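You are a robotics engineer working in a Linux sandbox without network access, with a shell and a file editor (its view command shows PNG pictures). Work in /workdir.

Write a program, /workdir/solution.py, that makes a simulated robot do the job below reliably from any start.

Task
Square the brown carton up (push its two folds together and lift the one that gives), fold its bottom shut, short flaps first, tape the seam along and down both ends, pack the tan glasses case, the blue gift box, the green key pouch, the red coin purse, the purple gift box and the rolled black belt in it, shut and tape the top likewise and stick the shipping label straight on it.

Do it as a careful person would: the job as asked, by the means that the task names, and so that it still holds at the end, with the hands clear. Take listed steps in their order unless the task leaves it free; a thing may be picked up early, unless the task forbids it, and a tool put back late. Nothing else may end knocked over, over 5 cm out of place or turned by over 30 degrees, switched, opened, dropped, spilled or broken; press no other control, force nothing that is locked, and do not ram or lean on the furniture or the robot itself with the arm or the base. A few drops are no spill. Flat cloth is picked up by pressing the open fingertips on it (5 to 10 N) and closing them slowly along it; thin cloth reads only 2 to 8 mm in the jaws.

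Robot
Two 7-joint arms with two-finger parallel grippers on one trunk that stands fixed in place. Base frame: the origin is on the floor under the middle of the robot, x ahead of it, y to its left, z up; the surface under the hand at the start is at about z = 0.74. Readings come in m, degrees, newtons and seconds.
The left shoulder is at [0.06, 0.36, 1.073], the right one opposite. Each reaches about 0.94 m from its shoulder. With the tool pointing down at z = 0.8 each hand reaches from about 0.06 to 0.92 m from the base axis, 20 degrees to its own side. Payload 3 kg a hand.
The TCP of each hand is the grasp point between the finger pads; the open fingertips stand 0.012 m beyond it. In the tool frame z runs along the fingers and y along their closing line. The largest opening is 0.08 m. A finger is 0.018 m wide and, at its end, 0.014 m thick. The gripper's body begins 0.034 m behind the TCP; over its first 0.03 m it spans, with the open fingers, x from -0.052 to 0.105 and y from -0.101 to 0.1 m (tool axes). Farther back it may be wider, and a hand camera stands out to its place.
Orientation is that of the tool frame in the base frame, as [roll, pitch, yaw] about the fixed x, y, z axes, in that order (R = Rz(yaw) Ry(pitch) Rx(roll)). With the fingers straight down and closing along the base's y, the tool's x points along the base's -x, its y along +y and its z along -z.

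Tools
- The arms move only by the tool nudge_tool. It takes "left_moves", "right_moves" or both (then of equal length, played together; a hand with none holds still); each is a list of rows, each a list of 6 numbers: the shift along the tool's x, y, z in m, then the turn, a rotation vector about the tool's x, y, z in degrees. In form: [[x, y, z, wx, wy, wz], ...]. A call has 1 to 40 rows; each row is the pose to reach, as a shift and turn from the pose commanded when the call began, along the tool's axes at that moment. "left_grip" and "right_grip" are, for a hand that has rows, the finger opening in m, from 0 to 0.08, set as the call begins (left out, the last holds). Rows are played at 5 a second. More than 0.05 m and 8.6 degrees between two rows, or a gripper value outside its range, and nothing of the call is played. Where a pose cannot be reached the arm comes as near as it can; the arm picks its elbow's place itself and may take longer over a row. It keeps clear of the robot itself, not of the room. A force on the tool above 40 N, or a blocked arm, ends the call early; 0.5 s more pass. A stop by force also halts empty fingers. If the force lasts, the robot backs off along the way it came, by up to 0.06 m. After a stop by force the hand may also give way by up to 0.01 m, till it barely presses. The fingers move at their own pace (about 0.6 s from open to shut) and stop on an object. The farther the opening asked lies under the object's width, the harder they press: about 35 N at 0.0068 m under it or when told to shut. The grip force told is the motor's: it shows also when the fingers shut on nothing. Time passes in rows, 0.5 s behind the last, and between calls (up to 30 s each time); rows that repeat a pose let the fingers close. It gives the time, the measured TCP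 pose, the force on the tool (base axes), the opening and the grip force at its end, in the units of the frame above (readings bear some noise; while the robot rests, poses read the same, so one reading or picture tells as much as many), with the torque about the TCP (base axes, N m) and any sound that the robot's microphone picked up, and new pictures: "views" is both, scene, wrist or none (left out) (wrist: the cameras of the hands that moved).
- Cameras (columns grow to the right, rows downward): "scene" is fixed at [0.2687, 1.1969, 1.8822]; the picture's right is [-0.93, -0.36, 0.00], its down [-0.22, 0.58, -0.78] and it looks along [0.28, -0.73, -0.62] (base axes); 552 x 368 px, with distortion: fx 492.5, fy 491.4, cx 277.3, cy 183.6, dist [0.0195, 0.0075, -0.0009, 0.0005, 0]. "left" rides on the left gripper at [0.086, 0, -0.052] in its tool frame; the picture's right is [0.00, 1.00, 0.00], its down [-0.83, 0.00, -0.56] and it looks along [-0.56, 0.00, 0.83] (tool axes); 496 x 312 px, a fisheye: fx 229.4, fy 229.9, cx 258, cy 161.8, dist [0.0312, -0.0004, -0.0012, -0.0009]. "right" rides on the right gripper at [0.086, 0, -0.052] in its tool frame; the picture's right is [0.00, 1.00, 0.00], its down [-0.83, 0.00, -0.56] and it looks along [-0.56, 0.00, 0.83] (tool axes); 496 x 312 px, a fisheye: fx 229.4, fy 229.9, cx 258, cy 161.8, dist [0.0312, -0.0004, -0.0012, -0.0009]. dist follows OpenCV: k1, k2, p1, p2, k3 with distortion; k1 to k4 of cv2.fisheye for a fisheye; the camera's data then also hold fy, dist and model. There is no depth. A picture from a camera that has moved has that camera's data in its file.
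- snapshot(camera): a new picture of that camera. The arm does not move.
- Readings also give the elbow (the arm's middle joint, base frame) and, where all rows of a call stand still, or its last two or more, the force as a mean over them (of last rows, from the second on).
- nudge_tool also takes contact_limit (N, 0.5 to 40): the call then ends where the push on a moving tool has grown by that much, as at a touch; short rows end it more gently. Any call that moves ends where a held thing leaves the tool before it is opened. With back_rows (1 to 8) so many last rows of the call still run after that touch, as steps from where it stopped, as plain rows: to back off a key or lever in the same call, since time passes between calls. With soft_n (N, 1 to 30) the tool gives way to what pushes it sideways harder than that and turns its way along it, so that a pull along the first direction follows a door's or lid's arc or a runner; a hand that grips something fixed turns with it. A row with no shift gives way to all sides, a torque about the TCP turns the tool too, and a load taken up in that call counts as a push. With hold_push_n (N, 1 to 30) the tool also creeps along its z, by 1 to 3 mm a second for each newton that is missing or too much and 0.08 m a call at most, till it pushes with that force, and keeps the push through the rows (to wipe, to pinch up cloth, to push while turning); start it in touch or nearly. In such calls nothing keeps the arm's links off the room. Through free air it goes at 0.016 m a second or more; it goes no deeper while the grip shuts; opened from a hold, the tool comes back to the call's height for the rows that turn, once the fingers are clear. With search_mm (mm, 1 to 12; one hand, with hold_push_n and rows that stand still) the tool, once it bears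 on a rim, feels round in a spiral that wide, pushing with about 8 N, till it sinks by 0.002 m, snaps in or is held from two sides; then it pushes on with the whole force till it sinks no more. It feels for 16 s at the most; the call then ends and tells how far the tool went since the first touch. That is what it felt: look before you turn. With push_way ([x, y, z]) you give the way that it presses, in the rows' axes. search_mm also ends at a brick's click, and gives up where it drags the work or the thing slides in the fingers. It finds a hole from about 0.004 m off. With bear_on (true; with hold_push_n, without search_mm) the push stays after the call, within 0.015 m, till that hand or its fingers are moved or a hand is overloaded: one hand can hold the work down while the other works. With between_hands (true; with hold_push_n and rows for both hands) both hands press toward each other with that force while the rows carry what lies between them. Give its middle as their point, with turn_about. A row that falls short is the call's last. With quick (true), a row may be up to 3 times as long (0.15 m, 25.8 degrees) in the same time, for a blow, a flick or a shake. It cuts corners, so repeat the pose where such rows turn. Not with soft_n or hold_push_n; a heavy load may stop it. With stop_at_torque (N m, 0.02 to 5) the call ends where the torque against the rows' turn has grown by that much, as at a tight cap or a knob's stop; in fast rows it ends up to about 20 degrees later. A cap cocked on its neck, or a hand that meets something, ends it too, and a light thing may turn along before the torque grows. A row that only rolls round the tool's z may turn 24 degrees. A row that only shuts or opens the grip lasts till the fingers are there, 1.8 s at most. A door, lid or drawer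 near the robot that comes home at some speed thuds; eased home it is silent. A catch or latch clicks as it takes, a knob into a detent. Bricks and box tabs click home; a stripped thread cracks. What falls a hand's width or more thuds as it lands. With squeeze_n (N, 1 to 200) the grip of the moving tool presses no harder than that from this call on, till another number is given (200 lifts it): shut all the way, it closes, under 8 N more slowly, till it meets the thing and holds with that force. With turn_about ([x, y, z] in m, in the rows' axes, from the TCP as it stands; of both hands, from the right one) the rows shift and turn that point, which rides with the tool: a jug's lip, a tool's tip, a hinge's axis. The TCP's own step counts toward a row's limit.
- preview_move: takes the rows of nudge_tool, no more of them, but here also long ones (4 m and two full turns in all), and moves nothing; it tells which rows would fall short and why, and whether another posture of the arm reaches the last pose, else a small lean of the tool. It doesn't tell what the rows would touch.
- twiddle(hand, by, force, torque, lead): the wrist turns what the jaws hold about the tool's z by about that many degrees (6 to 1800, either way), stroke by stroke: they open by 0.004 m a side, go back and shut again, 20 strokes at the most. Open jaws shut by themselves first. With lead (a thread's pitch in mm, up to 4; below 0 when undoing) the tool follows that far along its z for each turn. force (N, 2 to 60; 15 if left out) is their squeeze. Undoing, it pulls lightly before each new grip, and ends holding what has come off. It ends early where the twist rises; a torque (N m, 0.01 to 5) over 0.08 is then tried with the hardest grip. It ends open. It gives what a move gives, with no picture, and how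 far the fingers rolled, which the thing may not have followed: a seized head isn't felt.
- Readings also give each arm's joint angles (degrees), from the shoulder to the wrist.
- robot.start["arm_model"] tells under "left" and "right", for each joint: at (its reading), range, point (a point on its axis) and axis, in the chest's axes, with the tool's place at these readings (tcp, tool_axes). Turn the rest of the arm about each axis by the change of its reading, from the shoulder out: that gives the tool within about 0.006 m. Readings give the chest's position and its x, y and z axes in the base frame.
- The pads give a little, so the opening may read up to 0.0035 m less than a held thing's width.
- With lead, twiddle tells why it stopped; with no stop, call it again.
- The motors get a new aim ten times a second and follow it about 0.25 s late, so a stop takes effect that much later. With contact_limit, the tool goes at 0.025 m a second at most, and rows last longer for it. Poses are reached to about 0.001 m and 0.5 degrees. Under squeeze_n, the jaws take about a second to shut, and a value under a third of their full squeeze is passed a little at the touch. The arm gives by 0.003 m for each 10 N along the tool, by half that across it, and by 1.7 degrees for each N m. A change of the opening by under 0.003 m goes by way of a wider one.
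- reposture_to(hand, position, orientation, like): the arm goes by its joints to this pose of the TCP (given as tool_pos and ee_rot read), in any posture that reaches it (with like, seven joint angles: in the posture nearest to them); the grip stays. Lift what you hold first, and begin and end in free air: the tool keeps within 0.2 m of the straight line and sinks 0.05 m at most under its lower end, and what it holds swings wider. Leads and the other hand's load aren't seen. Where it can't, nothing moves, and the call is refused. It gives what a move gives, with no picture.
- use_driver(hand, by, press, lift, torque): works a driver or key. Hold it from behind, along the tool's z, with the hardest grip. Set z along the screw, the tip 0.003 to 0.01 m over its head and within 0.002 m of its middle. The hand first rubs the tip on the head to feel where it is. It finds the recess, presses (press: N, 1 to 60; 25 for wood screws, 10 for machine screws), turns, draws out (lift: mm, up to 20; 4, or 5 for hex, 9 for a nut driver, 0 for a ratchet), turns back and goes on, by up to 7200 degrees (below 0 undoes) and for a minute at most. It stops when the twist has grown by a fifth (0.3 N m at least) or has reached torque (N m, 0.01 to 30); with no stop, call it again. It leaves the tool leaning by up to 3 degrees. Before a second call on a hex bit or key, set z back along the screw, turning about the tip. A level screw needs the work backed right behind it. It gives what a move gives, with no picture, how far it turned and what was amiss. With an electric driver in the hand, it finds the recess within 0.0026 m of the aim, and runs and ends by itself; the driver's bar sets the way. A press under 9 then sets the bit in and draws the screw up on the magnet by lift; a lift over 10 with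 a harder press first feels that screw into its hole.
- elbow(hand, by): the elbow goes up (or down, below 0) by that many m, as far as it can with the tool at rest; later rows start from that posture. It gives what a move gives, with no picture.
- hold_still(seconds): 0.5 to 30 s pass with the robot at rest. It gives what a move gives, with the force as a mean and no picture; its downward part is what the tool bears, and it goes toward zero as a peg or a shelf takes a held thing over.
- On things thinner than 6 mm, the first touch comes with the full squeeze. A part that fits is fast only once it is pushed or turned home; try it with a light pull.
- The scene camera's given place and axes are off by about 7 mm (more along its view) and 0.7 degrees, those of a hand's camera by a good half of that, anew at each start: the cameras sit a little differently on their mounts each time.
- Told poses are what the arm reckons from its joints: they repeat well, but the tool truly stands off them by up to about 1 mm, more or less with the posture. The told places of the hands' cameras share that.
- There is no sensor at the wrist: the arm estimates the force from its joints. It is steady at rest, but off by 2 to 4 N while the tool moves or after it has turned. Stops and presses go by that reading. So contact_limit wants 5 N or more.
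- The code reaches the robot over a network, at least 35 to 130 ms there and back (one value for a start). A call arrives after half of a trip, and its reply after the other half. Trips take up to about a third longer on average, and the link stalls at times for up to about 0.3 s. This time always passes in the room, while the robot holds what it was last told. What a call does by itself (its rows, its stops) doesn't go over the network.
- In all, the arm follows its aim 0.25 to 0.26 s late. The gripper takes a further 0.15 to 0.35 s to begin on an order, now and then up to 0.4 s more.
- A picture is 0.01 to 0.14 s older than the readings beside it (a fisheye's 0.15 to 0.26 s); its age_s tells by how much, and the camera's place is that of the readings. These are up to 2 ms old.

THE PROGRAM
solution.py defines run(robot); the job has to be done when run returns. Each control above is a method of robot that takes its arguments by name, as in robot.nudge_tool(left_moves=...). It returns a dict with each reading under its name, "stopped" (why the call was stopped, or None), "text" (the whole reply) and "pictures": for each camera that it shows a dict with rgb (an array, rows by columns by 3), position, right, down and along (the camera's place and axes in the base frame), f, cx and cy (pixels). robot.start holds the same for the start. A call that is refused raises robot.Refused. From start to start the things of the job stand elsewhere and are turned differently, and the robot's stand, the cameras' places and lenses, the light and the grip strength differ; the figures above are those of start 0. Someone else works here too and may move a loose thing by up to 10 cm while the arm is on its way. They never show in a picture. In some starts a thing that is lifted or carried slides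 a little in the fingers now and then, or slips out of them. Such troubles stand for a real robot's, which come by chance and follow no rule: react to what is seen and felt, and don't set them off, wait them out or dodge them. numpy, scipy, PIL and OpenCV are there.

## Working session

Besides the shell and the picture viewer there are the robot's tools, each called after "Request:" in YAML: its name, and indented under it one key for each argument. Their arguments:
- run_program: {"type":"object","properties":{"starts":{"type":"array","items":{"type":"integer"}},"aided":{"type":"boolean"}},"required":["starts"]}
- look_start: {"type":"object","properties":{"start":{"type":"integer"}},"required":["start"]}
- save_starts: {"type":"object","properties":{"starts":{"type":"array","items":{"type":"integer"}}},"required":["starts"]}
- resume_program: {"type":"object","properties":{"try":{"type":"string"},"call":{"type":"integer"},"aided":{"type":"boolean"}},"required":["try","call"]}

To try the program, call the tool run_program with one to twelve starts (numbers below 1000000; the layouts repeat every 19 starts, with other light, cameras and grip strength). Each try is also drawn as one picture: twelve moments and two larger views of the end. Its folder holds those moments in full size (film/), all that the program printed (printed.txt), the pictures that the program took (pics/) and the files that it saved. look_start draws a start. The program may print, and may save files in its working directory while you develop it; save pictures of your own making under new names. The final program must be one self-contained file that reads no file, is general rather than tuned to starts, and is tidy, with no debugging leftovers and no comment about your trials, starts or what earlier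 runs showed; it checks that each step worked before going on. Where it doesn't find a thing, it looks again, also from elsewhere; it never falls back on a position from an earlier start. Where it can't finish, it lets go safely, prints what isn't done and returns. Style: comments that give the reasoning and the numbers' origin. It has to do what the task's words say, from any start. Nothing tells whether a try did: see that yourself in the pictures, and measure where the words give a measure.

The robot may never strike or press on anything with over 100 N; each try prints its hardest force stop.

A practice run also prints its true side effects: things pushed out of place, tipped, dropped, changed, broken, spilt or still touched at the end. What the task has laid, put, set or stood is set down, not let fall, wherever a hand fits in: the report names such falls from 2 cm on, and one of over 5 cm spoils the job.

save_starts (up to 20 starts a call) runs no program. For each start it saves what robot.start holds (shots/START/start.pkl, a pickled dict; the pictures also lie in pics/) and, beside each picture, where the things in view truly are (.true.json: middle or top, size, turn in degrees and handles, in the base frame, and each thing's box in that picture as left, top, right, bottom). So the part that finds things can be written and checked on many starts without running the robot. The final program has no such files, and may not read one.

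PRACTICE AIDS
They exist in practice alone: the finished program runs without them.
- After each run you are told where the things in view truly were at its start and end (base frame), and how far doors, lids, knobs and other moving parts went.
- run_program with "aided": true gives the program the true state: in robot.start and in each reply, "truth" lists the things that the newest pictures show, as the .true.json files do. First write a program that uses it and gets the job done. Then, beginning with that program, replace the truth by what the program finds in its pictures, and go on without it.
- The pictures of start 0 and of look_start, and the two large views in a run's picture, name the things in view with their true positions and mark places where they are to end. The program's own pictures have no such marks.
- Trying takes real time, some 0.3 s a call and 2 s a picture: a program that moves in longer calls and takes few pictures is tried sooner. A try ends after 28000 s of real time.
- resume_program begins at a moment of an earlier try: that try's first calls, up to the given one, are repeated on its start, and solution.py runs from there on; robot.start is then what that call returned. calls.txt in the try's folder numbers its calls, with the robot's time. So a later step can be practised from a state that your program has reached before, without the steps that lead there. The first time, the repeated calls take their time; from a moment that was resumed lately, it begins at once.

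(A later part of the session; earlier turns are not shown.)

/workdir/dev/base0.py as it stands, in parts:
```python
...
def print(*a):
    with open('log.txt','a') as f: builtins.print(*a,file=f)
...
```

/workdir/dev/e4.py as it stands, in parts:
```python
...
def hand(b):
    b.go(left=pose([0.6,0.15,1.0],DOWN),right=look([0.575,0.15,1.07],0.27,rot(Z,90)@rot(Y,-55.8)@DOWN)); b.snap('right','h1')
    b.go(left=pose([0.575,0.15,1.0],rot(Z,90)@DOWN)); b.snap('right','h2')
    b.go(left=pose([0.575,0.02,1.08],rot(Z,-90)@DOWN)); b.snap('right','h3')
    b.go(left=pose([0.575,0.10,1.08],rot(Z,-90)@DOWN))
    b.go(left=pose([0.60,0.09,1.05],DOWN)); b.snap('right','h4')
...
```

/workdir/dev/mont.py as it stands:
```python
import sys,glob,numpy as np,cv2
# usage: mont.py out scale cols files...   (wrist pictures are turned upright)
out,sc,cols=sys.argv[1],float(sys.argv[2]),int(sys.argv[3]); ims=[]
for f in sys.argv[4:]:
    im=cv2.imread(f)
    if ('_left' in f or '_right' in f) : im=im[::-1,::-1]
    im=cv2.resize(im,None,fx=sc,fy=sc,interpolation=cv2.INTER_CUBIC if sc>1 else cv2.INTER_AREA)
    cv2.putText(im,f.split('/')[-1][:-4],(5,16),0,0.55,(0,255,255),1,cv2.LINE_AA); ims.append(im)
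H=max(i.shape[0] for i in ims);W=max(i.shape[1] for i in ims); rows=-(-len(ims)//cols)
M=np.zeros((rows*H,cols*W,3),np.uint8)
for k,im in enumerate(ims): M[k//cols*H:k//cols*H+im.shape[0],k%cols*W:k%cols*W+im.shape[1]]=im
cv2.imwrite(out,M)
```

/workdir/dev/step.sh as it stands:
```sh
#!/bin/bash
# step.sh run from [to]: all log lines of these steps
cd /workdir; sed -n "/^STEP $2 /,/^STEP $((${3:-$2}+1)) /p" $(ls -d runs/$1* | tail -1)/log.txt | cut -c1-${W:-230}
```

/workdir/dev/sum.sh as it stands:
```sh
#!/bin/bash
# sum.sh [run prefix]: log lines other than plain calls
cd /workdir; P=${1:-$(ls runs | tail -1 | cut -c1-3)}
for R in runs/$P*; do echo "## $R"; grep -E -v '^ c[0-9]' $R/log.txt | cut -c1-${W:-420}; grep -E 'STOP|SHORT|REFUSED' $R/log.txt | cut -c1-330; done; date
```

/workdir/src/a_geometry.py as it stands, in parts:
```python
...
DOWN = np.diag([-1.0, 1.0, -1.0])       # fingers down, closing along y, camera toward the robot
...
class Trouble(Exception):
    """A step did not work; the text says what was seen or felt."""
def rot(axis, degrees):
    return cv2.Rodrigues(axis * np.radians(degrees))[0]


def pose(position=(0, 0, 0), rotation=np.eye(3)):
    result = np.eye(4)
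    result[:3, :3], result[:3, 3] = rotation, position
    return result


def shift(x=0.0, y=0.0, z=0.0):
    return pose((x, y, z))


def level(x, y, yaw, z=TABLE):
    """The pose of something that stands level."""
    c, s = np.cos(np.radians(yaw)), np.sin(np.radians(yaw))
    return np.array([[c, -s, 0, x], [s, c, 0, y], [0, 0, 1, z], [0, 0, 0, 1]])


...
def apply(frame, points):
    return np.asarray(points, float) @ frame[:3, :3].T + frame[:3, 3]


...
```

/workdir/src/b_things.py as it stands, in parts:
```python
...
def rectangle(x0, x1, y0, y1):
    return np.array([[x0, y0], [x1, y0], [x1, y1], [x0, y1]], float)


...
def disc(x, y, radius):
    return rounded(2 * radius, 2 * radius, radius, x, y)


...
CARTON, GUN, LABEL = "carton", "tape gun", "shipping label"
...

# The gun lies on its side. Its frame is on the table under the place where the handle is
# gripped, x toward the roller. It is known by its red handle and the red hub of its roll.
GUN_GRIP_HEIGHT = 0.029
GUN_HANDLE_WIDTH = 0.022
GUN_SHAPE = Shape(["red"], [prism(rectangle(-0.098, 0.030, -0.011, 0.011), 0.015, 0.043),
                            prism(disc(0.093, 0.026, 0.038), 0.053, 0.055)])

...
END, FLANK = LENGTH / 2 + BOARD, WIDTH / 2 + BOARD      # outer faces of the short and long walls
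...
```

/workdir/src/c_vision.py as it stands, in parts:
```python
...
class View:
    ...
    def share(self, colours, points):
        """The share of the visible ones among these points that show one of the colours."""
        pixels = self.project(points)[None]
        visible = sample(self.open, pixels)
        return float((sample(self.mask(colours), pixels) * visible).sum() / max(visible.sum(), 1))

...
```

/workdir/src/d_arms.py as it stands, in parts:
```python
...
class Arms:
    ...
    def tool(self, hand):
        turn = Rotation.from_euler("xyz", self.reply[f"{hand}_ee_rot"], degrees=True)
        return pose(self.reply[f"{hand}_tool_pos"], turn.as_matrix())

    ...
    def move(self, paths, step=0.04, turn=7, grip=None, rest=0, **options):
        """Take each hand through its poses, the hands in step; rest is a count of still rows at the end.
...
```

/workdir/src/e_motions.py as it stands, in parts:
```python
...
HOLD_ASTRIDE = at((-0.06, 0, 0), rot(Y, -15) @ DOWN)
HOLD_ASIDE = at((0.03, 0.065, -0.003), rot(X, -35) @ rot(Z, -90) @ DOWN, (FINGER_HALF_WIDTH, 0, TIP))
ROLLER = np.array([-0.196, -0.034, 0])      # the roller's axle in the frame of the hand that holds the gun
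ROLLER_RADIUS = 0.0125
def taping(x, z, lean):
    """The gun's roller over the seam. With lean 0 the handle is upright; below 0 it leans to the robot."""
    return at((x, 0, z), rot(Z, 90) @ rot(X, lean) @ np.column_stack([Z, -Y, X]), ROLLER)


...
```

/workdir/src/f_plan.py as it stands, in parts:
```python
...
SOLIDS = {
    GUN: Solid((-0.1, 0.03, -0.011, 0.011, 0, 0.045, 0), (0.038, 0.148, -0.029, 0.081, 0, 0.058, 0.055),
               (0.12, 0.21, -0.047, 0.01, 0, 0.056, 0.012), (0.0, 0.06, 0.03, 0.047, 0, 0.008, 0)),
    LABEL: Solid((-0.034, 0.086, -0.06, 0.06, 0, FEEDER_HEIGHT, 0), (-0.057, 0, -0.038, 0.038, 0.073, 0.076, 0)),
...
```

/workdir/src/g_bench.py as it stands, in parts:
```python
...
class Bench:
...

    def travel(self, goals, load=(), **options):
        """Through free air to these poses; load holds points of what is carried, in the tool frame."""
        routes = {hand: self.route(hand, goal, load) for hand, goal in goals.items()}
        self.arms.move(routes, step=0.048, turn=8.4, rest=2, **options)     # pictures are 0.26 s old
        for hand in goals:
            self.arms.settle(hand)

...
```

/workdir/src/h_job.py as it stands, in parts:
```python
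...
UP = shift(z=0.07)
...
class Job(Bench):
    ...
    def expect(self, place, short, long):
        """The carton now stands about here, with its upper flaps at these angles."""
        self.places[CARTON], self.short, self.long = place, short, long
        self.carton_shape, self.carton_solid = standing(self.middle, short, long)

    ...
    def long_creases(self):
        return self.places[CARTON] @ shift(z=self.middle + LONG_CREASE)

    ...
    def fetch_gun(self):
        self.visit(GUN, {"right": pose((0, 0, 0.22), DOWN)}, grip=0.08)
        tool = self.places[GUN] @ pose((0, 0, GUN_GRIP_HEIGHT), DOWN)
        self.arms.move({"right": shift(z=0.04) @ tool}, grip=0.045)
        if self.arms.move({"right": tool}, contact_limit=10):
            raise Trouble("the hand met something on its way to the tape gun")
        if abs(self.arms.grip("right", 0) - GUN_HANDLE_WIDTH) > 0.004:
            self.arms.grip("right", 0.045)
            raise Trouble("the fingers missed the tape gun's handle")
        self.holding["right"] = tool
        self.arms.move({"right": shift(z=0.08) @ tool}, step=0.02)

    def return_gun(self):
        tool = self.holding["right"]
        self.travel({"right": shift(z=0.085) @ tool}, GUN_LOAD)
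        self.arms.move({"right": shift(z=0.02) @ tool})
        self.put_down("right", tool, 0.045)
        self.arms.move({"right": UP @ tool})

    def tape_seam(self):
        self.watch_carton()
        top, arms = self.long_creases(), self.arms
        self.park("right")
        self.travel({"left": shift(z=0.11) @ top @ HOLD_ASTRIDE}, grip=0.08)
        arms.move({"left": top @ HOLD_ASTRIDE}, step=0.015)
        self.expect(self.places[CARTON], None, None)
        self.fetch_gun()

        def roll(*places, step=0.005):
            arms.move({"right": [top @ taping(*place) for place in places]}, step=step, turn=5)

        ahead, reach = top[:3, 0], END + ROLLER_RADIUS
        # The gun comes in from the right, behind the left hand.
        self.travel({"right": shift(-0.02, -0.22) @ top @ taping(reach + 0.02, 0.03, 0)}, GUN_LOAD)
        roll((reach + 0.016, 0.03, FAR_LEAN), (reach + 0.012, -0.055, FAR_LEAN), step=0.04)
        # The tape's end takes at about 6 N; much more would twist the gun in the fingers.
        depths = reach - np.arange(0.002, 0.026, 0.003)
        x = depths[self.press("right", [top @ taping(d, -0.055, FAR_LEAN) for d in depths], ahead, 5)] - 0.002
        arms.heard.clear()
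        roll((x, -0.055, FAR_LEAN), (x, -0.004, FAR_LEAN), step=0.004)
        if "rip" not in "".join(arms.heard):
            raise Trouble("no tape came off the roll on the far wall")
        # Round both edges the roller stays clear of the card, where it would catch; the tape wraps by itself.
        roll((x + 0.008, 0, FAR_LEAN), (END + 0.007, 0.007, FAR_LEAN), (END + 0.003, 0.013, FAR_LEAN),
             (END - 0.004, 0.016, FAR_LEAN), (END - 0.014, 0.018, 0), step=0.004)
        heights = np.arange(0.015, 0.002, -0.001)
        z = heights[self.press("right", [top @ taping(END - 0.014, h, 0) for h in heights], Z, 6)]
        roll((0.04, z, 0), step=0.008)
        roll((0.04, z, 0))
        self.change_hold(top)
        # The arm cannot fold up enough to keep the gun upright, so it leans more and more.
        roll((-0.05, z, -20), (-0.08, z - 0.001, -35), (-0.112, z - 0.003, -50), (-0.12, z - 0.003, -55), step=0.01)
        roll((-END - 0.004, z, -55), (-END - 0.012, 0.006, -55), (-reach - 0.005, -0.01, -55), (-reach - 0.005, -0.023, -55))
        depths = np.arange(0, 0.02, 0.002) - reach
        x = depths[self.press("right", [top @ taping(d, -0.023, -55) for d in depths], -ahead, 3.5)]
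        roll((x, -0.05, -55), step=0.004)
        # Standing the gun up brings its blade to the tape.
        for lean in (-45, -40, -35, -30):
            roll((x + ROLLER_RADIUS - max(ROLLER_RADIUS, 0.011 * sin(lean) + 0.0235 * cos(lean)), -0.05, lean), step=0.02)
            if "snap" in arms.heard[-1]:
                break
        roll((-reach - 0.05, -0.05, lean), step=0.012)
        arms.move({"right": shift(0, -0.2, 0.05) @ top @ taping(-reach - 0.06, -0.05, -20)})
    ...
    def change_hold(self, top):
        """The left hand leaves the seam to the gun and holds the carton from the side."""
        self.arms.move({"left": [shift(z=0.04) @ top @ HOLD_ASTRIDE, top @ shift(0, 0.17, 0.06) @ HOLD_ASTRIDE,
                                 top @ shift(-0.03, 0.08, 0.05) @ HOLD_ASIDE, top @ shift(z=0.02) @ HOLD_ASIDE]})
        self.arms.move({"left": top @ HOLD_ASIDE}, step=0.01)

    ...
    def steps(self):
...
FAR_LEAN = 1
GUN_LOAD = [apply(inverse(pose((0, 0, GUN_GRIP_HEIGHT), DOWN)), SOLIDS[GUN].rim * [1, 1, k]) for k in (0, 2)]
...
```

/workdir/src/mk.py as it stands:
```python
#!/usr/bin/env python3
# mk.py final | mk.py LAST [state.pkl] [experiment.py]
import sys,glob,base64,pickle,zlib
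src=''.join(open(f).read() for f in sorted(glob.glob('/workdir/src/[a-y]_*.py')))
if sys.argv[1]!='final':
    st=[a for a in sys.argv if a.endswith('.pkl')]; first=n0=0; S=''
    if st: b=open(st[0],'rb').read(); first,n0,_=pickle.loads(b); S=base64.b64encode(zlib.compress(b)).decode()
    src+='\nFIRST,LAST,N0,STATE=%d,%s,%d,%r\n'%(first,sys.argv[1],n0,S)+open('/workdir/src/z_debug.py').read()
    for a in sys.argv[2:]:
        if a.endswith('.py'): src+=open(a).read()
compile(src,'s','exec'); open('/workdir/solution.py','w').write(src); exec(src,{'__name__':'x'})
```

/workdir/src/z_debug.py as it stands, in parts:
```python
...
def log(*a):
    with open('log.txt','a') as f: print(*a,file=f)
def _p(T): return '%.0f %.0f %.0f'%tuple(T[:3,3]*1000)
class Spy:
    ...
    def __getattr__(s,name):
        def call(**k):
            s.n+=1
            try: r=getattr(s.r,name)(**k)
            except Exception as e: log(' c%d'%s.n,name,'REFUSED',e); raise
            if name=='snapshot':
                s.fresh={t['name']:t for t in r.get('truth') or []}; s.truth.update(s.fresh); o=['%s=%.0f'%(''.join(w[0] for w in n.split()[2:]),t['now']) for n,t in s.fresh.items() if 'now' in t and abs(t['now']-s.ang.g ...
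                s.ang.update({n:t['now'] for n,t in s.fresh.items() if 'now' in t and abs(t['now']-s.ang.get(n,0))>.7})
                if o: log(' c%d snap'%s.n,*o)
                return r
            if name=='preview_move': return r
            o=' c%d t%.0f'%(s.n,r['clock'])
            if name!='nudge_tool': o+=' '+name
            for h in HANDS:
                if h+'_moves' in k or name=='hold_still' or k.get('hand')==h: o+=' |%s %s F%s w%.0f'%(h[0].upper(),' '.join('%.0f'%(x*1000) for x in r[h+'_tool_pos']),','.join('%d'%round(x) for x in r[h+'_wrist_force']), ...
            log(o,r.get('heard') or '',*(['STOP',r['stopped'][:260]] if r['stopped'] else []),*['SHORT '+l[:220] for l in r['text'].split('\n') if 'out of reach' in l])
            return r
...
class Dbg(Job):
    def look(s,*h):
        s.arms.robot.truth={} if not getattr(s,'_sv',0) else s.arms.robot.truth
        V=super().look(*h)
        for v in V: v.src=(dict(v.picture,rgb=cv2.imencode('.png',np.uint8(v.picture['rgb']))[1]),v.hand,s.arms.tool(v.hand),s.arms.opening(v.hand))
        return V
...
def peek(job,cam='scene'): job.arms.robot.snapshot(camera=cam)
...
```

Request:
resume_program:
  try: "043_start110"
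  call: 79
  aided: true

```text
start 110: the program ran to its end; ended at 290 s after 30 calls; force stops 0; side effects: order carton back bottom is still touched; order carton front bottom is still touched; order gun is still touched; picture: runs/045_start110/film.png
truly, at the start (base frame, m): brown carton middle [0.738, 0.085, 0.742], turned -90.0 degrees; tan glasses case middle [0.608, 0.483, 0.756], turned -77.0 degrees; brown carton inside top [0.693, 0.085, 0.828], turned -90.0 degrees; blue gift box middle [0.819, -0.485, 0.751], turned 177.0 degrees; green key pouch middle [0.603, -0.438, 0.751], turned 75.0 degrees; red coin purse middle [0.736, 0.469, 0.752], turned 40.0 degrees; purple gift box middle [0.919, -0.475, 0.754], turned -99.0 degrees; rolled black belt middle [0.61, 0.356, 0.755], turned -43.0 degrees; shipping label middle [0.848, 0.35, 0.815], turned -90.0 degrees; brown carton back bottom flap middle [0.644, -0.085, 0.752], turned to 0.0 degrees (shut 90.0, open 0.0); brown carton back wall middle [0.738, -0.085, 0.752], turned to 178.0 degrees (shut 90.0, open 0.0); red tape gun middle [0.752, -0.3, 0.769], turned 0.0 degrees; brown carton front bottom flap middle [0.644, 0.085, 0.742], turned to 0.0 degrees (shut 90.0, open 0.0); brown carton back top flap middle [0.832, -0.085, 0.752], turned to 0.0 degrees (shut 90.0, open 0.0); brown carton left bottom flap middle [0.648, 0.12, 0.749], turned to 0.0 degrees (shut 90.0, open 0.0); brown carton left wall middle [0.738, 0.12, 0.749], turned to 2.0 degrees (shut 90.0, open 0.0)
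truly, at the end (base frame, m): brown carton middle [0.623, -0.084, 0.876], turned -13.0 degrees; tan glasses case middle [0.608, 0.483, 0.756], turned -77.0 degrees; brown carton inside top [0.643, 0.0, 0.921], turned -13.0 degrees; blue gift box middle [0.819, -0.485, 0.751], turned 177.0 degrees; green key pouch middle [0.603, -0.438, 0.751], turned 75.0 degrees; red coin purse middle [0.736, 0.469, 0.752], turned 40.0 degrees; purple gift box middle [0.919, -0.475, 0.754], turned -99.0 degrees; rolled black belt middle [0.61, 0.356, 0.755], turned -43.0 degrees; shipping label middle [0.848, 0.35, 0.815], turned -90.0 degrees; brown carton left bottom flap middle [0.569, 0.016, 0.923], turned to 90.9 degrees (shut 90.0, open 0.0); red tape gun middle [0.831, -0.26, 1.098], turned 75.0 degrees; brown carton front bottom flap middle [0.633, -0.042, 0.928], turned to 88.9 degrees (shut 90.0, open 0.0); brown carton back bottom flap middle [0.659, 0.041, 0.928], turned to 89.4 degrees (shut 90.0, open 0.0); brown carton left wall middle [0.528, 0.028, 0.876], turned to 87.7 degrees (shut 90.0, open 0.0); brown carton back wall middle [0.669, 0.083, 0.876], turned to 92.3 degrees (shut 90.0, open 0.0); brown carton right bottom flap middle [0.723, -0.017, 0.922], turned to 91.1 degrees (shut 90.0, open 0.0)
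truly, parts that move: brown carton back bottom flap turns from 90 (shut) to 0 (open) degrees: 0 at the start, 0 to 89.4 on the way, 89.4 at the end; brown carton back wall turns from 90 (shut) to 0 (open) degrees: 178 at the start, 92.3 to 178 on the way, 92.3 at the end; brown carton front bottom flap turns from 90 (shut) to 0 (open) degrees: 0 at the start, 0 to 88.9 on the way, 88.9 at the end; brown carton back top flap turns from 90 (shut) to 0 (open) degrees: 0 at the start, 0 to 0 on the way, 0 at the end; brown carton left bottom flap turns from 90 (shut) to 0 (open) degrees: 0 at the start, 0 to 90.9 on the way, 90.9 at the end; brown carton left wall turns from 90 (shut) to 0 (open) degrees: 2 at the start, 2 to 87.7 on the way, 87.7 at the end; brown carton right bottom flap turns from 90 (shut) to 0 (open) degrees: 91.1 at the start, 91.1 to 91.1 on the way, 91.1 at the end; brown carton left top flap turns from 90 (shut) to 0 (open) degrees: 0 at the start, 0 to 0 on the way, 0 at the end
```

```bash
cd /workdir && dev/sum.sh; python3 dev/mont.py v/a.png 0.9 3 $(ls runs/045*/pics/*right.png | tail -9)
```

```text
## runs/045_start110
GUN 82 open grasp 0.0 0 [[-35.0, 19.0, 2.0], [59.0, 2.0, 1.0]]
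GUN 85 grip grasp 23.7 0 [[-35.0, 18.0, 1.0], [58.0, 1.0, 1.0]]
GUN 88 6cm grasp 22.7 0 [[-35.0, 19.0, 1.0], [58.0, 1.0, 1.0]]
GUN 91 upright grasp 22.9 90 [[-35.0, 17.0, 3.0], [58.0, -1.0, 1.0]]
GUN 94 wall grasp 22.6 90 [[-35.0, 17.0, 3.0], [59.0, -1.0, 1.0]]
GUN 98 level grasp 23.2 0 [[-35.0, 18.0, 1.0], [59.0, 1.0, 1.0]]
GUN 101 fast grasp 22.9 1 [[-35.0, 18.0, 2.0], [58.0, 0.0, 1.0]]
GUN 105 fast grasp 23.1 1 [[-35.0, 19.0, 2.0], [59.0, 1.0, 1.0]]
GUN 109 upright grasp 23.7 96 [[-35.0, 17.0, 7.0], [58.0, -1.0, -4.0]]
END @109
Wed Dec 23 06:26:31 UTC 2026
```

View /workdir/v/a.png

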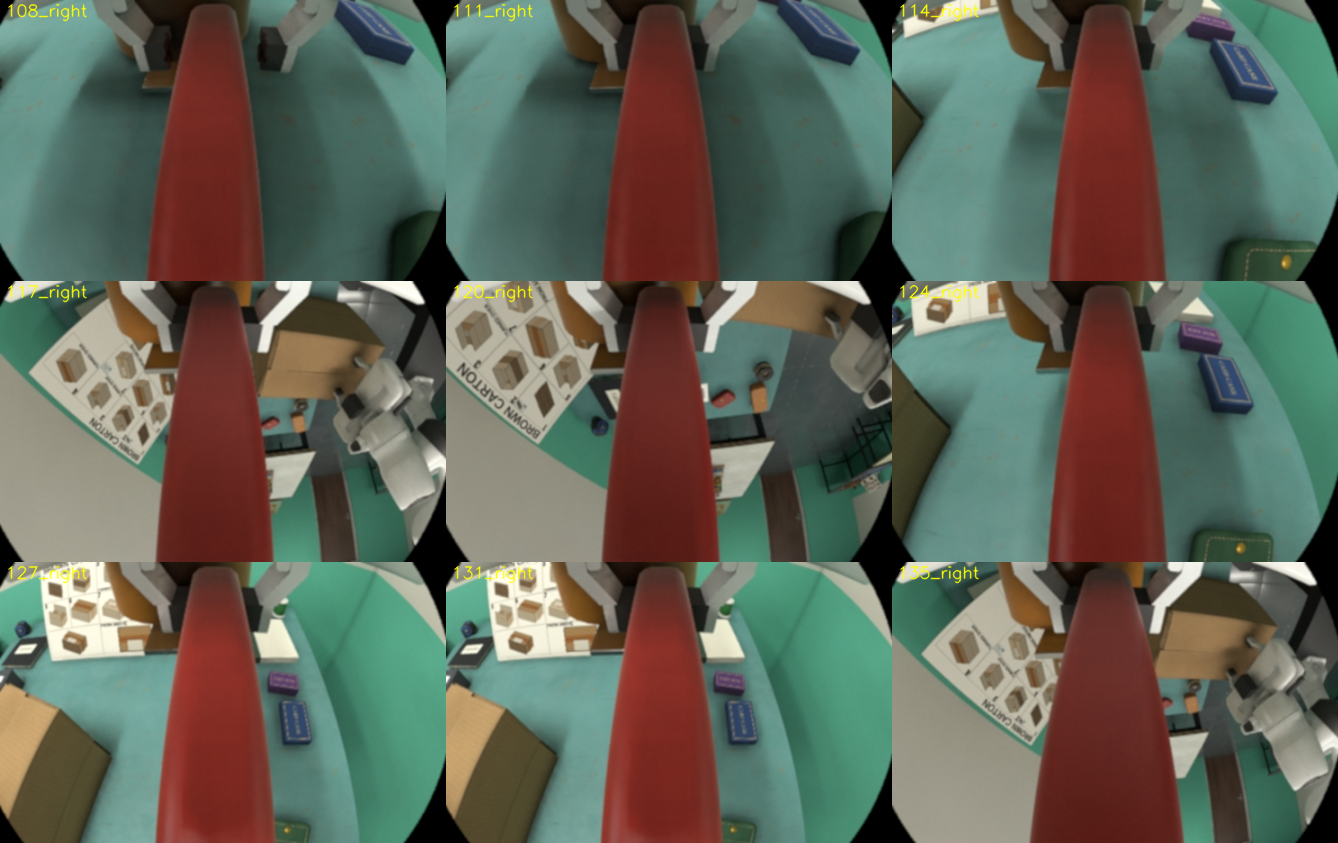

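```bash
cd /workdir && python3 - <<'E'
def sub(f,*pairs):
    p='/workdir/src/'+f; s=open(p).read()
    for a,b in zip(pairs[::2],pairs[1::2]):
        assert s.count(a)>=1,(f,a); s=s.replace(a,b)
    open(p,'w').write(s)
open('/workdir/dev/ed.py','w').write('''
def sub(f,*pairs):
    import glob
    p=glob.glob('/workdir/src/'+f+'*')[0]; s=open(p).read()
    for a,b in zip(pairs[::2],pairs[1::2]):
        assert s.count(a)>=1,(f,a); s=s.replace(a,b)
    open(p,'w').write(s)
def cut(f,a,b,new):
    import glob
    p=glob.glob('/workdir/src/'+f+'*')[0]; s=open(p).read()
    i=s.index(a); j=s.index(b,i+1) if b else len(s)
    open(p,'w').write(s[:i]+new+s[j:])
''')
sub('b_things.py','''# The gun lies on its side. Its frame is on the table under the place where the handle is
# gripped, x toward the roller. It is known by its red handle and the red hub of its roll.''',
'''# The gun lies on its side. It is gripped as near its heavy roll as the fingers fit; its frame is on
# the table under that place, x toward the roller. It is known by its red handle and hub.''',
'rectangle(-0.098, 0.030, -0.011, 0.011)','rectangle(-0.120, 0.008, -0.011, 0.011)','disc(0.093, 0.026','disc(0.071, 0.026')
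sub('f_plan.py','''(-0.1, 0.03, -0.011, 0.011, 0, 0.045, 0), (0.038, 0.148, -0.029, 0.081, 0, 0.058, 0.055),
               (0.12, 0.21, -0.047, 0.01, 0, 0.056, 0.012), (0.0, 0.06, 0.03, 0.047, 0, 0.008, 0)''',
'''(-0.122, 0.008, -0.011, 0.011, 0, 0.045, 0), (0.016, 0.126, -0.029, 0.081, 0, 0.058, 0.055),
               (0.098, 0.188, -0.047, 0.01, 0, 0.056, 0.012), (-0.022, 0.038, 0.03, 0.047, 0, 0.008, 0)''')
sub('e_motions.py','[-0.196, -0.034, 0]','[-0.174, -0.034, 0]')
sub('g_bench.py','def travel(self, goals, load=(), **options):','def travel(self, goals, load=(), step=0.048, turn=8.4, **options):',
'self.arms.move(routes, step=0.048, turn=8.4, rest=2, **options)     #','self.arms.move(routes, step, turn, rest=2, **options)       #')
sub('h_job.py','''        self.holding["right"] = tool
        self.arms.move({"right": shift(z=0.08) @ tool}, step=0.02)
''','''        self.holding["right"] = tool

    def handle_distance(self):
        """How far the held gun's handle is from the hand camera, by how wide it looks."""
        across_it = np.linspace((0.082, -0.04, -0.014), (0.082, 0.04, -0.014), 400)     # 38 mm below the camera
        width = 0.08 * self.look("right")[0].share(["red"], apply(self.arms.tool("right"), across_it))
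        return 0.038 * GUN_HANDLE_WIDTH / max(width, 0.001)
''','''self.travel({"right": shift(z=0.085) @ tool}, GUN_LOAD)
        self.arms.move({"right": shift(z=0.02) @ tool})''','''self.travel({"right": shift(z=0.13) @ tool}, GUN_LOAD, 0.025, 6)
        self.arms.move({"right": shift(z=0.012) @ tool}, step=0.012)''',
'''        self.fetch_gun()

        def roll(*places, step=0.005):
            arms.move({"right": [top @ taping(*place) for place in places]}, step=step, turn=5)

        ahead, reach = top[:3, 0], END + ROLLER_RADIUS
        # The gun comes in from the right, behind the left hand.
        self.travel({"right": shift(-0.02, -0.22) @ top @ taping(reach + 0.02, 0.03, 0)}, GUN_LOAD)
''','''        self.fetch_gun()
        ahead, reach = top[:3, 0], END + ROLLER_RADIUS
        # While the gun is level its weight nearly turns it between the pads, so it is carried gently,
        # and any turn is measured and allowed for. It comes in from the right, behind the left hand.
        lying_flat = self.handle_distance()
        arms.move({"right": shift(z=0.05) @ arms.aim["right"]}, step=0.007)
        self.travel({"right": shift(-0.02, -0.22) @ top @ taping(reach + 0.02, 0.03, 0)}, GUN_LOAD, 0.016, 5)
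        droop = np.degrees((lying_flat - self.handle_distance()) / 0.082)
        print("droop", droop)
        if abs(droop) > 12:
            raise Trouble("the tape gun has turned in the fingers")

        def gun_at(x, z, lean):
            return top @ taping(x, z, lean) @ pose(rotation=rot(Y, -droop))

        def roll(*places, step=0.005):
            arms.move({"right": [gun_at(*place) for place in places]}, step=step, turn=5)

''','[top @ taping(d, -0.055, FAR_LEAN) for','[gun_at(d, -0.055, FAR_LEAN) for','[top @ taping(END - 0.014, h, 0) for','[gun_at(END - 0.014, h, 0) for','[top @ taping(d, -0.023, -55) for','[gun_at(d, -0.023, -55) for')
sub('z_debug.py',"            log(o,r.get('heard')","""            if 'right_moves' in k and abs(r['right_grip_width']-.023)<.002 and r['right_grasp_force']>10: o+=' T%s'%','.join('%.1f'%x for x in r['right_torque'])+' w%.1f'%(r['right_grip_width']*1000)
            log(o,r.get('heard')""","def _p(T)","print=log\ndef _p(T)")
E
cat > dev/x3.py <<'E'

def experiment(job):
    job.places[GUN]=job.places[GUN]@shift(.022)
    for t,f in job.steps(): f()
E
src/mk.py 11 runs/043_start110/state_68.pkl dev/x3.py
```

```text
(no output)
```

Request:
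resume_program:
  try: "043_start110"
  call: 68
  aided: true

```text
start 110: the program crashed; ended at 220 s after 0 calls; force stops 0; side effects: none; picture: runs/046_start110/film.png
truly, at the start (base frame, m): brown carton middle [0.738, 0.085, 0.742], turned -90.0 degrees; tan glasses case middle [0.608, 0.483, 0.756], turned -77.0 degrees; brown carton inside top [0.693, 0.085, 0.828], turned -90.0 degrees; blue gift box middle [0.819, -0.485, 0.751], turned 177.0 degrees; green key pouch middle [0.603, -0.438, 0.751], turned 75.0 degrees; red coin purse middle [0.736, 0.469, 0.752], turned 40.0 degrees; purple gift box middle [0.919, -0.475, 0.754], turned -99.0 degrees; rolled black belt middle [0.61, 0.356, 0.755], turned -43.0 degrees; shipping label middle [0.848, 0.35, 0.815], turned -90.0 degrees; brown carton back bottom flap middle [0.644, -0.085, 0.752], turned to 0.0 degrees (shut 90.0, open 0.0); brown carton back wall middle [0.738, -0.085, 0.752], turned to 178.0 degrees (shut 90.0, open 0.0); red tape gun middle [0.752, -0.3, 0.769], turned 0.0 degrees; brown carton front bottom flap middle [0.644, 0.085, 0.742], turned to 0.0 degrees (shut 90.0, open 0.0); brown carton back top flap middle [0.832, -0.085, 0.752], turned to 0.0 degrees (shut 90.0, open 0.0); brown carton left bottom flap middle [0.648, 0.12, 0.749], turned to 0.0 degrees (shut 90.0, open 0.0); brown carton left wall middle [0.738, 0.12, 0.749], turned to 2.0 degrees (shut 90.0, open 0.0)
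truly, at the end (base frame, m): brown carton middle [0.623, -0.085, 0.876], turned -13.0 degrees; tan glasses case middle [0.608, 0.483, 0.756], turned -77.0 degrees; blue gift box middle [0.819, -0.485, 0.751], turned 177.0 degrees; red coin purse middle [0.736, 0.469, 0.752], turned 40.0 degrees; purple gift box middle [0.919, -0.475, 0.754], turned -99.0 degrees; rolled black belt middle [0.61, 0.356, 0.755], turned -43.0 degrees; shipping label middle [0.848, 0.35, 0.815], turned -90.0 degrees; brown carton front bottom flap middle [0.63, -0.053, 0.955], turned to 49.2 degrees (shut 90.0, open 0.0); brown carton back bottom flap middle [0.662, 0.051, 0.955], turned to 49.1 degrees (shut 90.0, open 0.0); brown carton back wall middle [0.669, 0.083, 0.876], turned to 92.3 degrees (shut 90.0, open 0.0); brown carton left bottom flap middle [0.569, 0.016, 0.923], turned to 90.9 degrees (shut 90.0, open 0.0); brown carton right bottom flap middle [0.723, -0.018, 0.922], turned to 91.1 degrees (shut 90.0, open 0.0); brown carton left wall middle [0.527, 0.027, 0.876], turned to 87.7 degrees (shut 90.0, open 0.0); brown carton right wall middle [0.765, -0.029, 0.876], turned to 87.7 degrees (shut 90.0, open 0.0); brown carton front top flap middle [0.623, -0.083, 0.783], turned to 1.9 degrees (shut 90.0, open 0.0); brown carton back top flap middle [0.669, 0.082, 0.783], turned to 1.4 degrees (shut 90.0, open 0.0)
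truly, parts that move: brown carton back bottom flap turns from 90 (shut) to 0 (open) degrees: 0 at the start, 0 to 84.1 on the way, 49.1 at the end; brown carton back wall turns from 90 (shut) to 0 (open) degrees: 178 at the start, 89.4 to 178 on the way, 92.3 at the end; brown carton front bottom flap turns from 90 (shut) to 0 (open) degrees: 0 at the start, 0 to 84.2 on the way, 49.2 at the end; brown carton back top flap turns from 90 (shut) to 0 (open) degrees: 0 at the start, 0 to 1.4 on the way, 1.4 at the end; brown carton left bottom flap turns from 90 (shut) to 0 (open) degrees: 0 at the start, 0 to 149.3 on the way, 90.9 at the end; brown carton left wall turns from 90 (shut) to 0 (open) degrees: 2 at the start, 2 to 90.6 on the way, 87.7 at the end; brown carton right wall turns from 90 (shut) to 0 (open) degrees: 90.6 at the start, 87.7 to 90.6 on the way, 87.7 at the end; brown carton left top flap turns from 90 (shut) to 0 (open) degrees: 0 at the start, 0 to 0 on the way, 0 at the end
Traceback (most recent call last):
  File "solution.py", line 1722, in run
    if 'experiment' in globals(): experiment(job)
                                  ~~~~~~~~~~^^^^^
  File "solution.py", line 1732, in experiment
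    for t,f in job.steps(): f()
                            ~^^
  File "solution.py", line 1707, in g
    pickle.dump((i,s.arms.robot.n,st),open('state_%d.pkl'%s.arms.robot.n,'wb')); log('STEP',i,text,'@%d'%s.arms.robot.n)
                                                                                 ~~~^^^^^^^^^^^^^^^^^^^^^^^^^^^^^^^^^^^^
  File "solution.py", line 1643, in log
    with open('log.txt','a') as f: print(*a,file=f)
                                   ~~~~~^^^^^^^^^^^
TypeError: log() got an unexpected keyword argument 'file'

During handling of the above exception, another exception occurred:

Traceback (most recent call last):
  File "solution.py", line 1727, in run
    except Exception: log('EXC',traceback.format_exc()[-700:])
                      ~~~^^^^^^^^^^^^^^^^^^^^^^^^^^^^^^^^^^^^^
  File "solution.py", line 1643, in log
    with open('log.txt','a') as f: print(*a,file=f)
                                   ~~~~~^^^^^^^^^^^
TypeError: log() got an unexpected keyword argument 'file'
```

```bash
cd /workdir && dev/step.sh 046 7 11
```

```text
(no output)
```

```bash
cd /workdir && sed -i "s/as f: print(\*a,file=f)/as f: f.write(' '.join(map(str,a))+'\\\\n')/" src/z_debug.py && grep -n "f.write" src/z_debug.py && src/mk.py 11 runs/043_start110/state_68.pkl dev/x3.py
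```

```text
6:    with open('log.txt','a') as f: f.write(' '.join(map(str,a))+'\n')
```

Request:
resume_program:
  try: "043_start110"
  call: 68
  aided: true

```text
start 110: the program ran to its end; ended at 269 s after 26 calls; force stops 0; side effects: order carton back bottom is still touched; order carton front bottom is still touched; order gun is still touched; picture: runs/047_start110/film.png
truly, at the start (base frame, m): brown carton middle [0.738, 0.085, 0.742], turned -90.0 degrees; tan glasses case middle [0.608, 0.483, 0.756], turned -77.0 degrees; brown carton inside top [0.693, 0.085, 0.828], turned -90.0 degrees; blue gift box middle [0.819, -0.485, 0.751], turned 177.0 degrees; green key pouch middle [0.603, -0.438, 0.751], turned 75.0 degrees; red coin purse middle [0.736, 0.469, 0.752], turned 40.0 degrees; purple gift box middle [0.919, -0.475, 0.754], turned -99.0 degrees; rolled black belt middle [0.61, 0.356, 0.755], turned -43.0 degrees; shipping label middle [0.848, 0.35, 0.815], turned -90.0 degrees; brown carton back bottom flap middle [0.644, -0.085, 0.752], turned to 0.0 degrees (shut 90.0, open 0.0); brown carton back wall middle [0.738, -0.085, 0.752], turned to 178.0 degrees (shut 90.0, open 0.0); red tape gun middle [0.752, -0.3, 0.769], turned 0.0 degrees; brown carton front bottom flap middle [0.644, 0.085, 0.742], turned to 0.0 degrees (shut 90.0, open 0.0); brown carton back top flap middle [0.832, -0.085, 0.752], turned to 0.0 degrees (shut 90.0, open 0.0); brown carton left bottom flap middle [0.648, 0.12, 0.749], turned to 0.0 degrees (shut 90.0, open 0.0); brown carton left wall middle [0.738, 0.12, 0.749], turned to 2.0 degrees (shut 90.0, open 0.0)
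truly, at the end (base frame, m): brown carton middle [0.623, -0.084, 0.876], turned -13.0 degrees; tan glasses case middle [0.608, 0.483, 0.756], turned -77.0 degrees; brown carton inside top [0.643, 0.0, 0.921], turned -13.0 degrees; blue gift box middle [0.819, -0.485, 0.751], turned 177.0 degrees; green key pouch middle [0.603, -0.438, 0.751], turned 75.0 degrees; red coin purse middle [0.736, 0.469, 0.752], turned 40.0 degrees; purple gift box middle [0.919, -0.475, 0.754], turned -99.0 degrees; rolled black belt middle [0.61, 0.356, 0.755], turned -43.0 degrees; shipping label middle [0.848, 0.35, 0.815], turned -90.0 degrees; brown carton left bottom flap middle [0.569, 0.016, 0.923], turned to 90.9 degrees (shut 90.0, open 0.0); red tape gun middle [0.812, -0.044, 1.012], turned -15.0 degrees; brown carton front bottom flap middle [0.633, -0.042, 0.927], turned to 89.6 degrees (shut 90.0, open 0.0); brown carton back bottom flap middle [0.659, 0.041, 0.927], turned to 89.7 degrees (shut 90.0, open 0.0); brown carton left wall middle [0.527, 0.028, 0.876], turned to 87.7 degrees (shut 90.0, open 0.0); brown carton back wall middle [0.669, 0.083, 0.876], turned to 92.3 degrees (shut 90.0, open 0.0); brown carton right bottom flap middle [0.723, -0.017, 0.922], turned to 91.1 degrees (shut 90.0, open 0.0)
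truly, parts that move: brown carton back bottom flap turns from 90 (shut) to 0 (open) degrees: 0 at the start, 0 to 89.7 on the way, 89.7 at the end; brown carton back wall turns from 90 (shut) to 0 (open) degrees: 178 at the start, 92.3 to 178 on the way, 92.3 at the end; brown carton front bottom flap turns from 90 (shut) to 0 (open) degrees: 0 at the start, 0 to 89.6 on the way, 89.6 at the end; brown carton back top flap turns from 90 (shut) to 0 (open) degrees: 0 at the start, 0 to 1.4 on the way, 1.4 at the end; brown carton left bottom flap turns from 90 (shut) to 0 (open) degrees: 0 at the start, 0 to 90.9 on the way, 90.9 at the end; brown carton left wall turns from 90 (shut) to 0 (open) degrees: 2 at the start, 2 to 87.7 on the way, 87.7 at the end; brown carton front top flap turns from 90 (shut) to 0 (open) degrees: 1.9 at the start, 1.5 to 1.9 on the way, 1.5 at the end; brown carton left top flap turns from 90 (shut) to 0 (open) degrees: 0 at the start, 0 to 0 on the way, 0 at the end
```

```bash
cd /workdir && dev/step.sh 047 7 11
```

```text
STEP 7 tape the bottom @68
 c69 t223 |L 615 190 1152 F-2,1,-3 w80 |R 616 -189 1151 F-2,-1,0 w80 
 c70 snap fbf=49 bbf=49 lbf=91 bw=92 rbf=91 lw=88 ftf=2
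 c71 snap btf=1
LOC carton (645 -1 -14.5) err(2 -1 -1) off 3 f0.82
 c72 t228 |R 560 -380 1081 F-3,0,0 w80 
 c73 t230 reposture_to |R 560 -380 1080 F-3,0,0 w80 
 c74 t234 |L 584 15 1050 F-1,-1,-5 w80 
 c75 t236 |L 586 14 944 F-1,1,7 w79 
 c76 t240 |R 716 -318 960 F-1,0,-1 w80 
 c77 snap fbf=89 bbf=89
LOC tape (716 -318 0.5) off 1 f0.97
 c78 t241 |R 716 -318 810 F-3,-2,0 w45 
 c79 t243 |R 716 -318 770 F-1,3,-1 w45 
 c80 t244 |R 716 -318 770 F0,3,0 w22 T-0.3,-0.1,-0.1 w21.9 
 c82 t248 |R 717 -319 820 F0,2,-6 w22 T-0.1,0.3,-0.1 w21.9 
 c83 t256 |R 811 -267 1130 F-1,-1,-5 w22 T0.2,-0.2,-0.2 w21.9 
droop -0.18357487346858292
 c85 t259 |R 825 -48 1047 F0,0,-6 w22 T0.3,-0.0,-0.2 w21.9 
 c86 t260 |R 825 -48 1046 F0,0,-6 w22 T0.3,-0.1,-0.2 w21.9 
 c87 t261 |R 813 -44 1046 F2,2,-6 w22 T0.4,-0.1,-0.3 w21.9 
 c88 t262 |R 810 -44 1047 F3,1,-6 w22 T0.1,-0.5,-0.4 w21.9 
 c89 t263 |R 807 -43 1047 F2,1,-5 w22 T0.1,-0.6,-0.5 w22.2 
 c90 t265 |R 804 -42 1046 F2,1,-5 w22 T0.1,-0.6,-0.5 w22.5 
 c91 t266 |R 801 -41 1046 F3,1,-5 w23 T0.1,-0.6,-0.4 w22.8 
 c92 t267 |R 798 -41 1047 F2,1,-4 w23 T0.1,-0.6,-0.5 w23.1 
 c93 t268 |R 796 -40 1047 F3,0,-4 w23 T0.1,-0.7,-0.4 w23.4 
 c94 t269 |R 793 -40 1047 F4,1,-4 w24 T0.1,-0.7,-0.4 w23.7 
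TROUBLE the hand felt nothing where it was to press
END @94
```

```bash
cd /workdir && cat > dev/x4.py <<'E'

def experiment(job):
    A=job.arms; A.robot.n=94; job.expect(level(.645,-.001,-14.5),None,None); top=job.long_creases()
    A.aim['right']=top@taping(END+ROLLER_RADIUS-.023,-.055,1); A.aim['left']=top@HOLD_ASTRIDE
    def roll(*p,step=.004): log('R',p[-1]); A.move({'right':[top@taping(*q) for q in p]},step=step,turn=5)
    x=END+ROLLER_RADIUS-.016
    for z in(-.045,-.035,-.025,-.015,-.004): roll((x,z,1))
    roll((x + 0.012, 0, FAR_LEAN), (END + 0.009, 0.007, FAR_LEAN), (END + 0.003, 0.013, FAR_LEAN), (END - 0.004, 0.016, FAR_LEAN), (END - 0.014, 0.018, 0))
    for z in (.016,.014,.012,.010): roll((.11,z,0))
    for x in (.09,.07,.05,.03): roll((x,.010,0))
    job.change_hold(top)
    for x,z in ((.01,.012),(-.01,.013),(-.03,.014),(-.05,.015)): roll((x+.02,z,0),(x,z,0))
    A.move({'left':[UP@A.aim['left'],pose([0.8,0.22,1.02],rot(Z,-100)@DOWN),pose([0.83,0.03,.97],rot(Z,-150)@DOWN)]},rest=2); peek(job,'left'); peek(job)
E
src/mk.py 11 runs/043_start110/state_68.pkl dev/x4.py; cat dev/t4.py | head -30
```

```text
exec(open('/workdir/dev/off.py').read())
def mar(h,path):
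    q=from_park(h,path)
    if not q:
        for k in range(1,len(path)+1):
            if not from_park(h,path[:k]): return '  x%d  '%k
    m=abs(np.array(q)[:,:,None]-JOINT_LIMITS).min(2).min(0); return '%3d/j%d'%(m.min(),m.argmin()+1)
P=lambda x,y,yaw,z,l=5:[level(x,y,yaw,z)@taping(*a) for a in((.15,.03,l),(.15,-.055,l),(.122,0,l),(.04,.012,0),(-.05,.012,-20),(-.12,.01,-55),(-.135,-.05,-55),(-.135,-.05,-38),(-.18,-.05,-38))]
yaws=range(-18,7,3); print(' '*14,*['%6d'%a for a in yaws])
for y in(.10,.13,.16):
 for x in(.61,.63):
  for l in(5,0): print(x,y,l,'  ',*[mar('right',P(x,y,a,.927,l)) for a in yaws])
for q in from_park('right',P(.63,.08,-12,.927))[::2]: print(q.round(0),forward('right',q)[1][[3,5]].round(2).tolist())
```

Request:
resume_program:
  try: "047_start110"
  call: 94
  aided: true

```text
start 110: the program ran to its end; ended at 305 s after 21 calls; force stops 0; side effects: order gun is still touched; picture: runs/048_start110/film.png
truly, at the start (base frame, m): brown carton middle [0.738, 0.085, 0.742], turned -90.0 degrees; tan glasses case middle [0.608, 0.483, 0.756], turned -77.0 degrees; brown carton inside top [0.693, 0.085, 0.828], turned -90.0 degrees; blue gift box middle [0.819, -0.485, 0.751], turned 177.0 degrees; green key pouch middle [0.603, -0.438, 0.751], turned 75.0 degrees; red coin purse middle [0.736, 0.469, 0.752], turned 40.0 degrees; purple gift box middle [0.919, -0.475, 0.754], turned -99.0 degrees; rolled black belt middle [0.61, 0.356, 0.755], turned -43.0 degrees; shipping label middle [0.848, 0.35, 0.815], turned -90.0 degrees; brown carton back bottom flap middle [0.644, -0.085, 0.752], turned to 0.0 degrees (shut 90.0, open 0.0); brown carton back wall middle [0.738, -0.085, 0.752], turned to 178.0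 degrees (shut 90.0, open 0.0); red tape gun middle [0.752, -0.3, 0.769], turned 0.0 degrees; brown carton front bottom flap middle [0.644, 0.085, 0.742], turned to 0.0 degrees (shut 90.0, open 0.0); brown carton back top flap middle [0.832, -0.085, 0.752], turned to 0.0 degrees (shut 90.0, open 0.0); brown carton left bottom flap middle [0.648, 0.12, 0.749], turned to 0.0 degrees (shut 90.0, open 0.0); brown carton left wall middle [0.738, 0.12, 0.749], turned to 2.0 degrees (shut 90.0, open 0.0)
truly, at the end (base frame, m): tan glasses case middle [0.608, 0.483, 0.756], turned -77.0 degrees; brown carton inside top [0.643, 0.0, 0.921], turned -13.0 degrees; blue gift box middle [0.819, -0.485, 0.751], turned 177.0 degrees; red coin purse middle [0.736, 0.469, 0.752], turned 40.0 degrees; purple gift box middle [0.919, -0.475, 0.754], turned -99.0 degrees; rolled black belt middle [0.61, 0.356, 0.755], turned -43.0 degrees; shipping label middle [0.848, 0.35, 0.815], turned -90.0 degrees; red tape gun middle [0.646, 0.0, 1.081], turned 174.0 degrees; brown carton right bottom flap middle [0.723, -0.017, 0.922], turned to 91.1 degrees (shut 90.0, open 0.0); brown carton back bottom flap middle [0.659, 0.041, 0.927], turned to 90.3 degrees (shut 90.0, open 0.0); brown carton back wall middle [0.669, 0.083, 0.876], turned to 92.3 degrees (shut 90.0, open 0.0); brown carton front bottom flap middle [0.633, -0.042, 0.927], turned to 90.3 degrees (shut 90.0, open 0.0); brown carton back top flap middle [0.669, 0.082, 0.783], turned to 1.5 degrees (shut 90.0, open 0.0); brown carton left wall middle [0.527, 0.028, 0.876], turned to 87.7 degrees (shut 90.0, open 0.0); label feeder middle [0.874, 0.35, 0.777], turned -90.0 degrees; brown carton left top flap middle [0.527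, 0.028, 0.786], turned to 0.0 degrees (shut 90.0, open 0.0)
truly, parts that move: brown carton back bottom flap turns from 90 (shut) to 0 (open) degrees: 0 at the start, 0 to 90.3 on the way, 90.3 at the end; brown carton back wall turns from 90 (shut) to 0 (open) degrees: 178 at the start, 92.3 to 178 on the way, 92.3 at the end; brown carton front bottom flap turns from 90 (shut) to 0 (open) degrees: 0 at the start, 0 to 90.3 on the way, 90.3 at the end; brown carton back top flap turns from 90 (shut) to 0 (open) degrees: 0 at the start, 0 to 1.7 on the way, 1.5 at the end; brown carton left bottom flap turns from 90 (shut) to 0 (open) degrees: 0 at the start, 0 to 90.9 on the way, 90.9 at the end; brown carton left wall turns from 90 (shut) to 0 (open) degrees: 2 at the start, 2 to 87.7 on the way, 87.7 at the end; brown carton front top flap turns from 90 (shut) to 0 (open) degrees: 1.9 at the start, 1.4 to 1.9 on the way, 1.5 at the end; brown carton left top flap turns from 90 (shut) to 0 (open) degrees: 0 at the start, 0 to 0 on the way, 0 at the end
```

```bash
cd /workdir && cat runs/048*/log.txt | tr '\n' ' ' | sed 's/ R (/\nR (/g'; python3 dev/mont.py v/a.png 1.3 2 $(ls runs/048*/pics/*.png | tail -2)
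```

```text
R (0.12050000000000001, -0.045, 1)  c95 t271 |R 799 -40 1055 F-1,1,-4 w23 T0.0,-0.2,-0.5 w23.4 
R (0.12050000000000001, -0.035, 1)  c96 t272 |R 799 -40 1066 F0,1,-4 w23 T0.0,-0.4,-0.5 w23.4 
R (0.12050000000000001, -0.025, 1)  c97 t273 |R 798 -41 1076 F-1,0,-6 w23 T0.2,-0.4,-0.6 w23.4 
R (0.12050000000000001, -0.015, 1)  c98 t274 |R 799 -40 1086 F1,0,-6 w23 T0.2,-0.3,-0.3 w23.4 
R (0.12050000000000001, -0.004, 1)  c99 t276 |R 799 -41 1097 F0,0,-6 w23 T0.2,-0.2,-0.5 w23.4 
R (0.11, 0.018, 0)  c100 t279 |R 786 -37 1119 F-1,1,-4 w22 T0.3,0.2,-0.4 w21.9 rip
R (0.11, 0.016, 0)  c101 t280 |R 785 -37 1119 F-1,1,0 w22 T0.2,0.2,-0.4 w21.9 
R (0.11, 0.014, 0)  c102 t281 |R 785 -37 1119 F-1,1,5 w22 T0.2,0.3,-0.4 w21.9 
R (0.11, 0.012, 0)  c103 t282 |R 785 -37 1119 F-1,1,8 w22 T0.2,0.3,-0.4 w21.9 
R (0.11, 0.01, 0)  c104 t282 |R 785 -37 1119 F0,0,12 w22 T0.2,0.4,-0.4 w21.9 
R (0.09, 0.01, 0)  c105 t284 |R 766 -32 1119 F0,0,11 w22 T0.4,0.3,-0.3 w21.9 rip
R (0.07, 0.01, 0)  c106 t286 |R 747 -27 1119 F0,0,13 w22 T0.4,0.3,-0.4 w21.9 rip
R (0.05, 0.01, 0)  c107 t287 |R 728 -22 1119 F2,1,13 w22 T0.3,0.3,-0.2 w21.9 rip
R (0.03, 0.01, 0)  c108 t289 |R 709 -17 1119 F3,1,14 w22 T0.3,0.2,-0.2 w21.9 rip  c109 t294 |L 691 54 959 F0,0,-1 w80   c110 t295 |L 691 54 944 F-1,0,10 w80 
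R (0.01, 0.012, 0)  c111 t297 |R 688 -11 1119 F0,-3,9 w22 T0.3,0.2,-0.2 w21.9 rip
R (-0.01, 0.013, 0)  c112 t298 |R 670 -7 1119 F1,-1,7 w22 T0.3,0.2,-0.2 w21.9 rip
R (-0.03, 0.014, 0)  c113 t300 |R 650 -2 1119 F2,-1,5 w22 T0.3,0.1,-0.2 w21.9 rip
R (-0.05, 0.015, 0)  c114 t302 |R 631 3 1119 F1,0,2 w22 T0.5,0.0,-0.2 w21.9 rip  c115 t305 |L 818 112 992 F0,-1,1 w80  SHORT left hand out of reach, approached as far as the arm can: row 13 (row 13: the arm is stretched; short by 0.01 m and 2.0 degrees) END @115 ls: cannot access 'runs/048*/pics/*.png': No such file or directory
Traceback (most recent call last):
  File "/workdir/dev/mont.py", line 9, in <module>
    H=max(i.shape[0] for i in ims);W=max(i.shape[1] for i in ims); rows=-(-len(ims)//cols)
ValueError: max() iterable argument is empty
```

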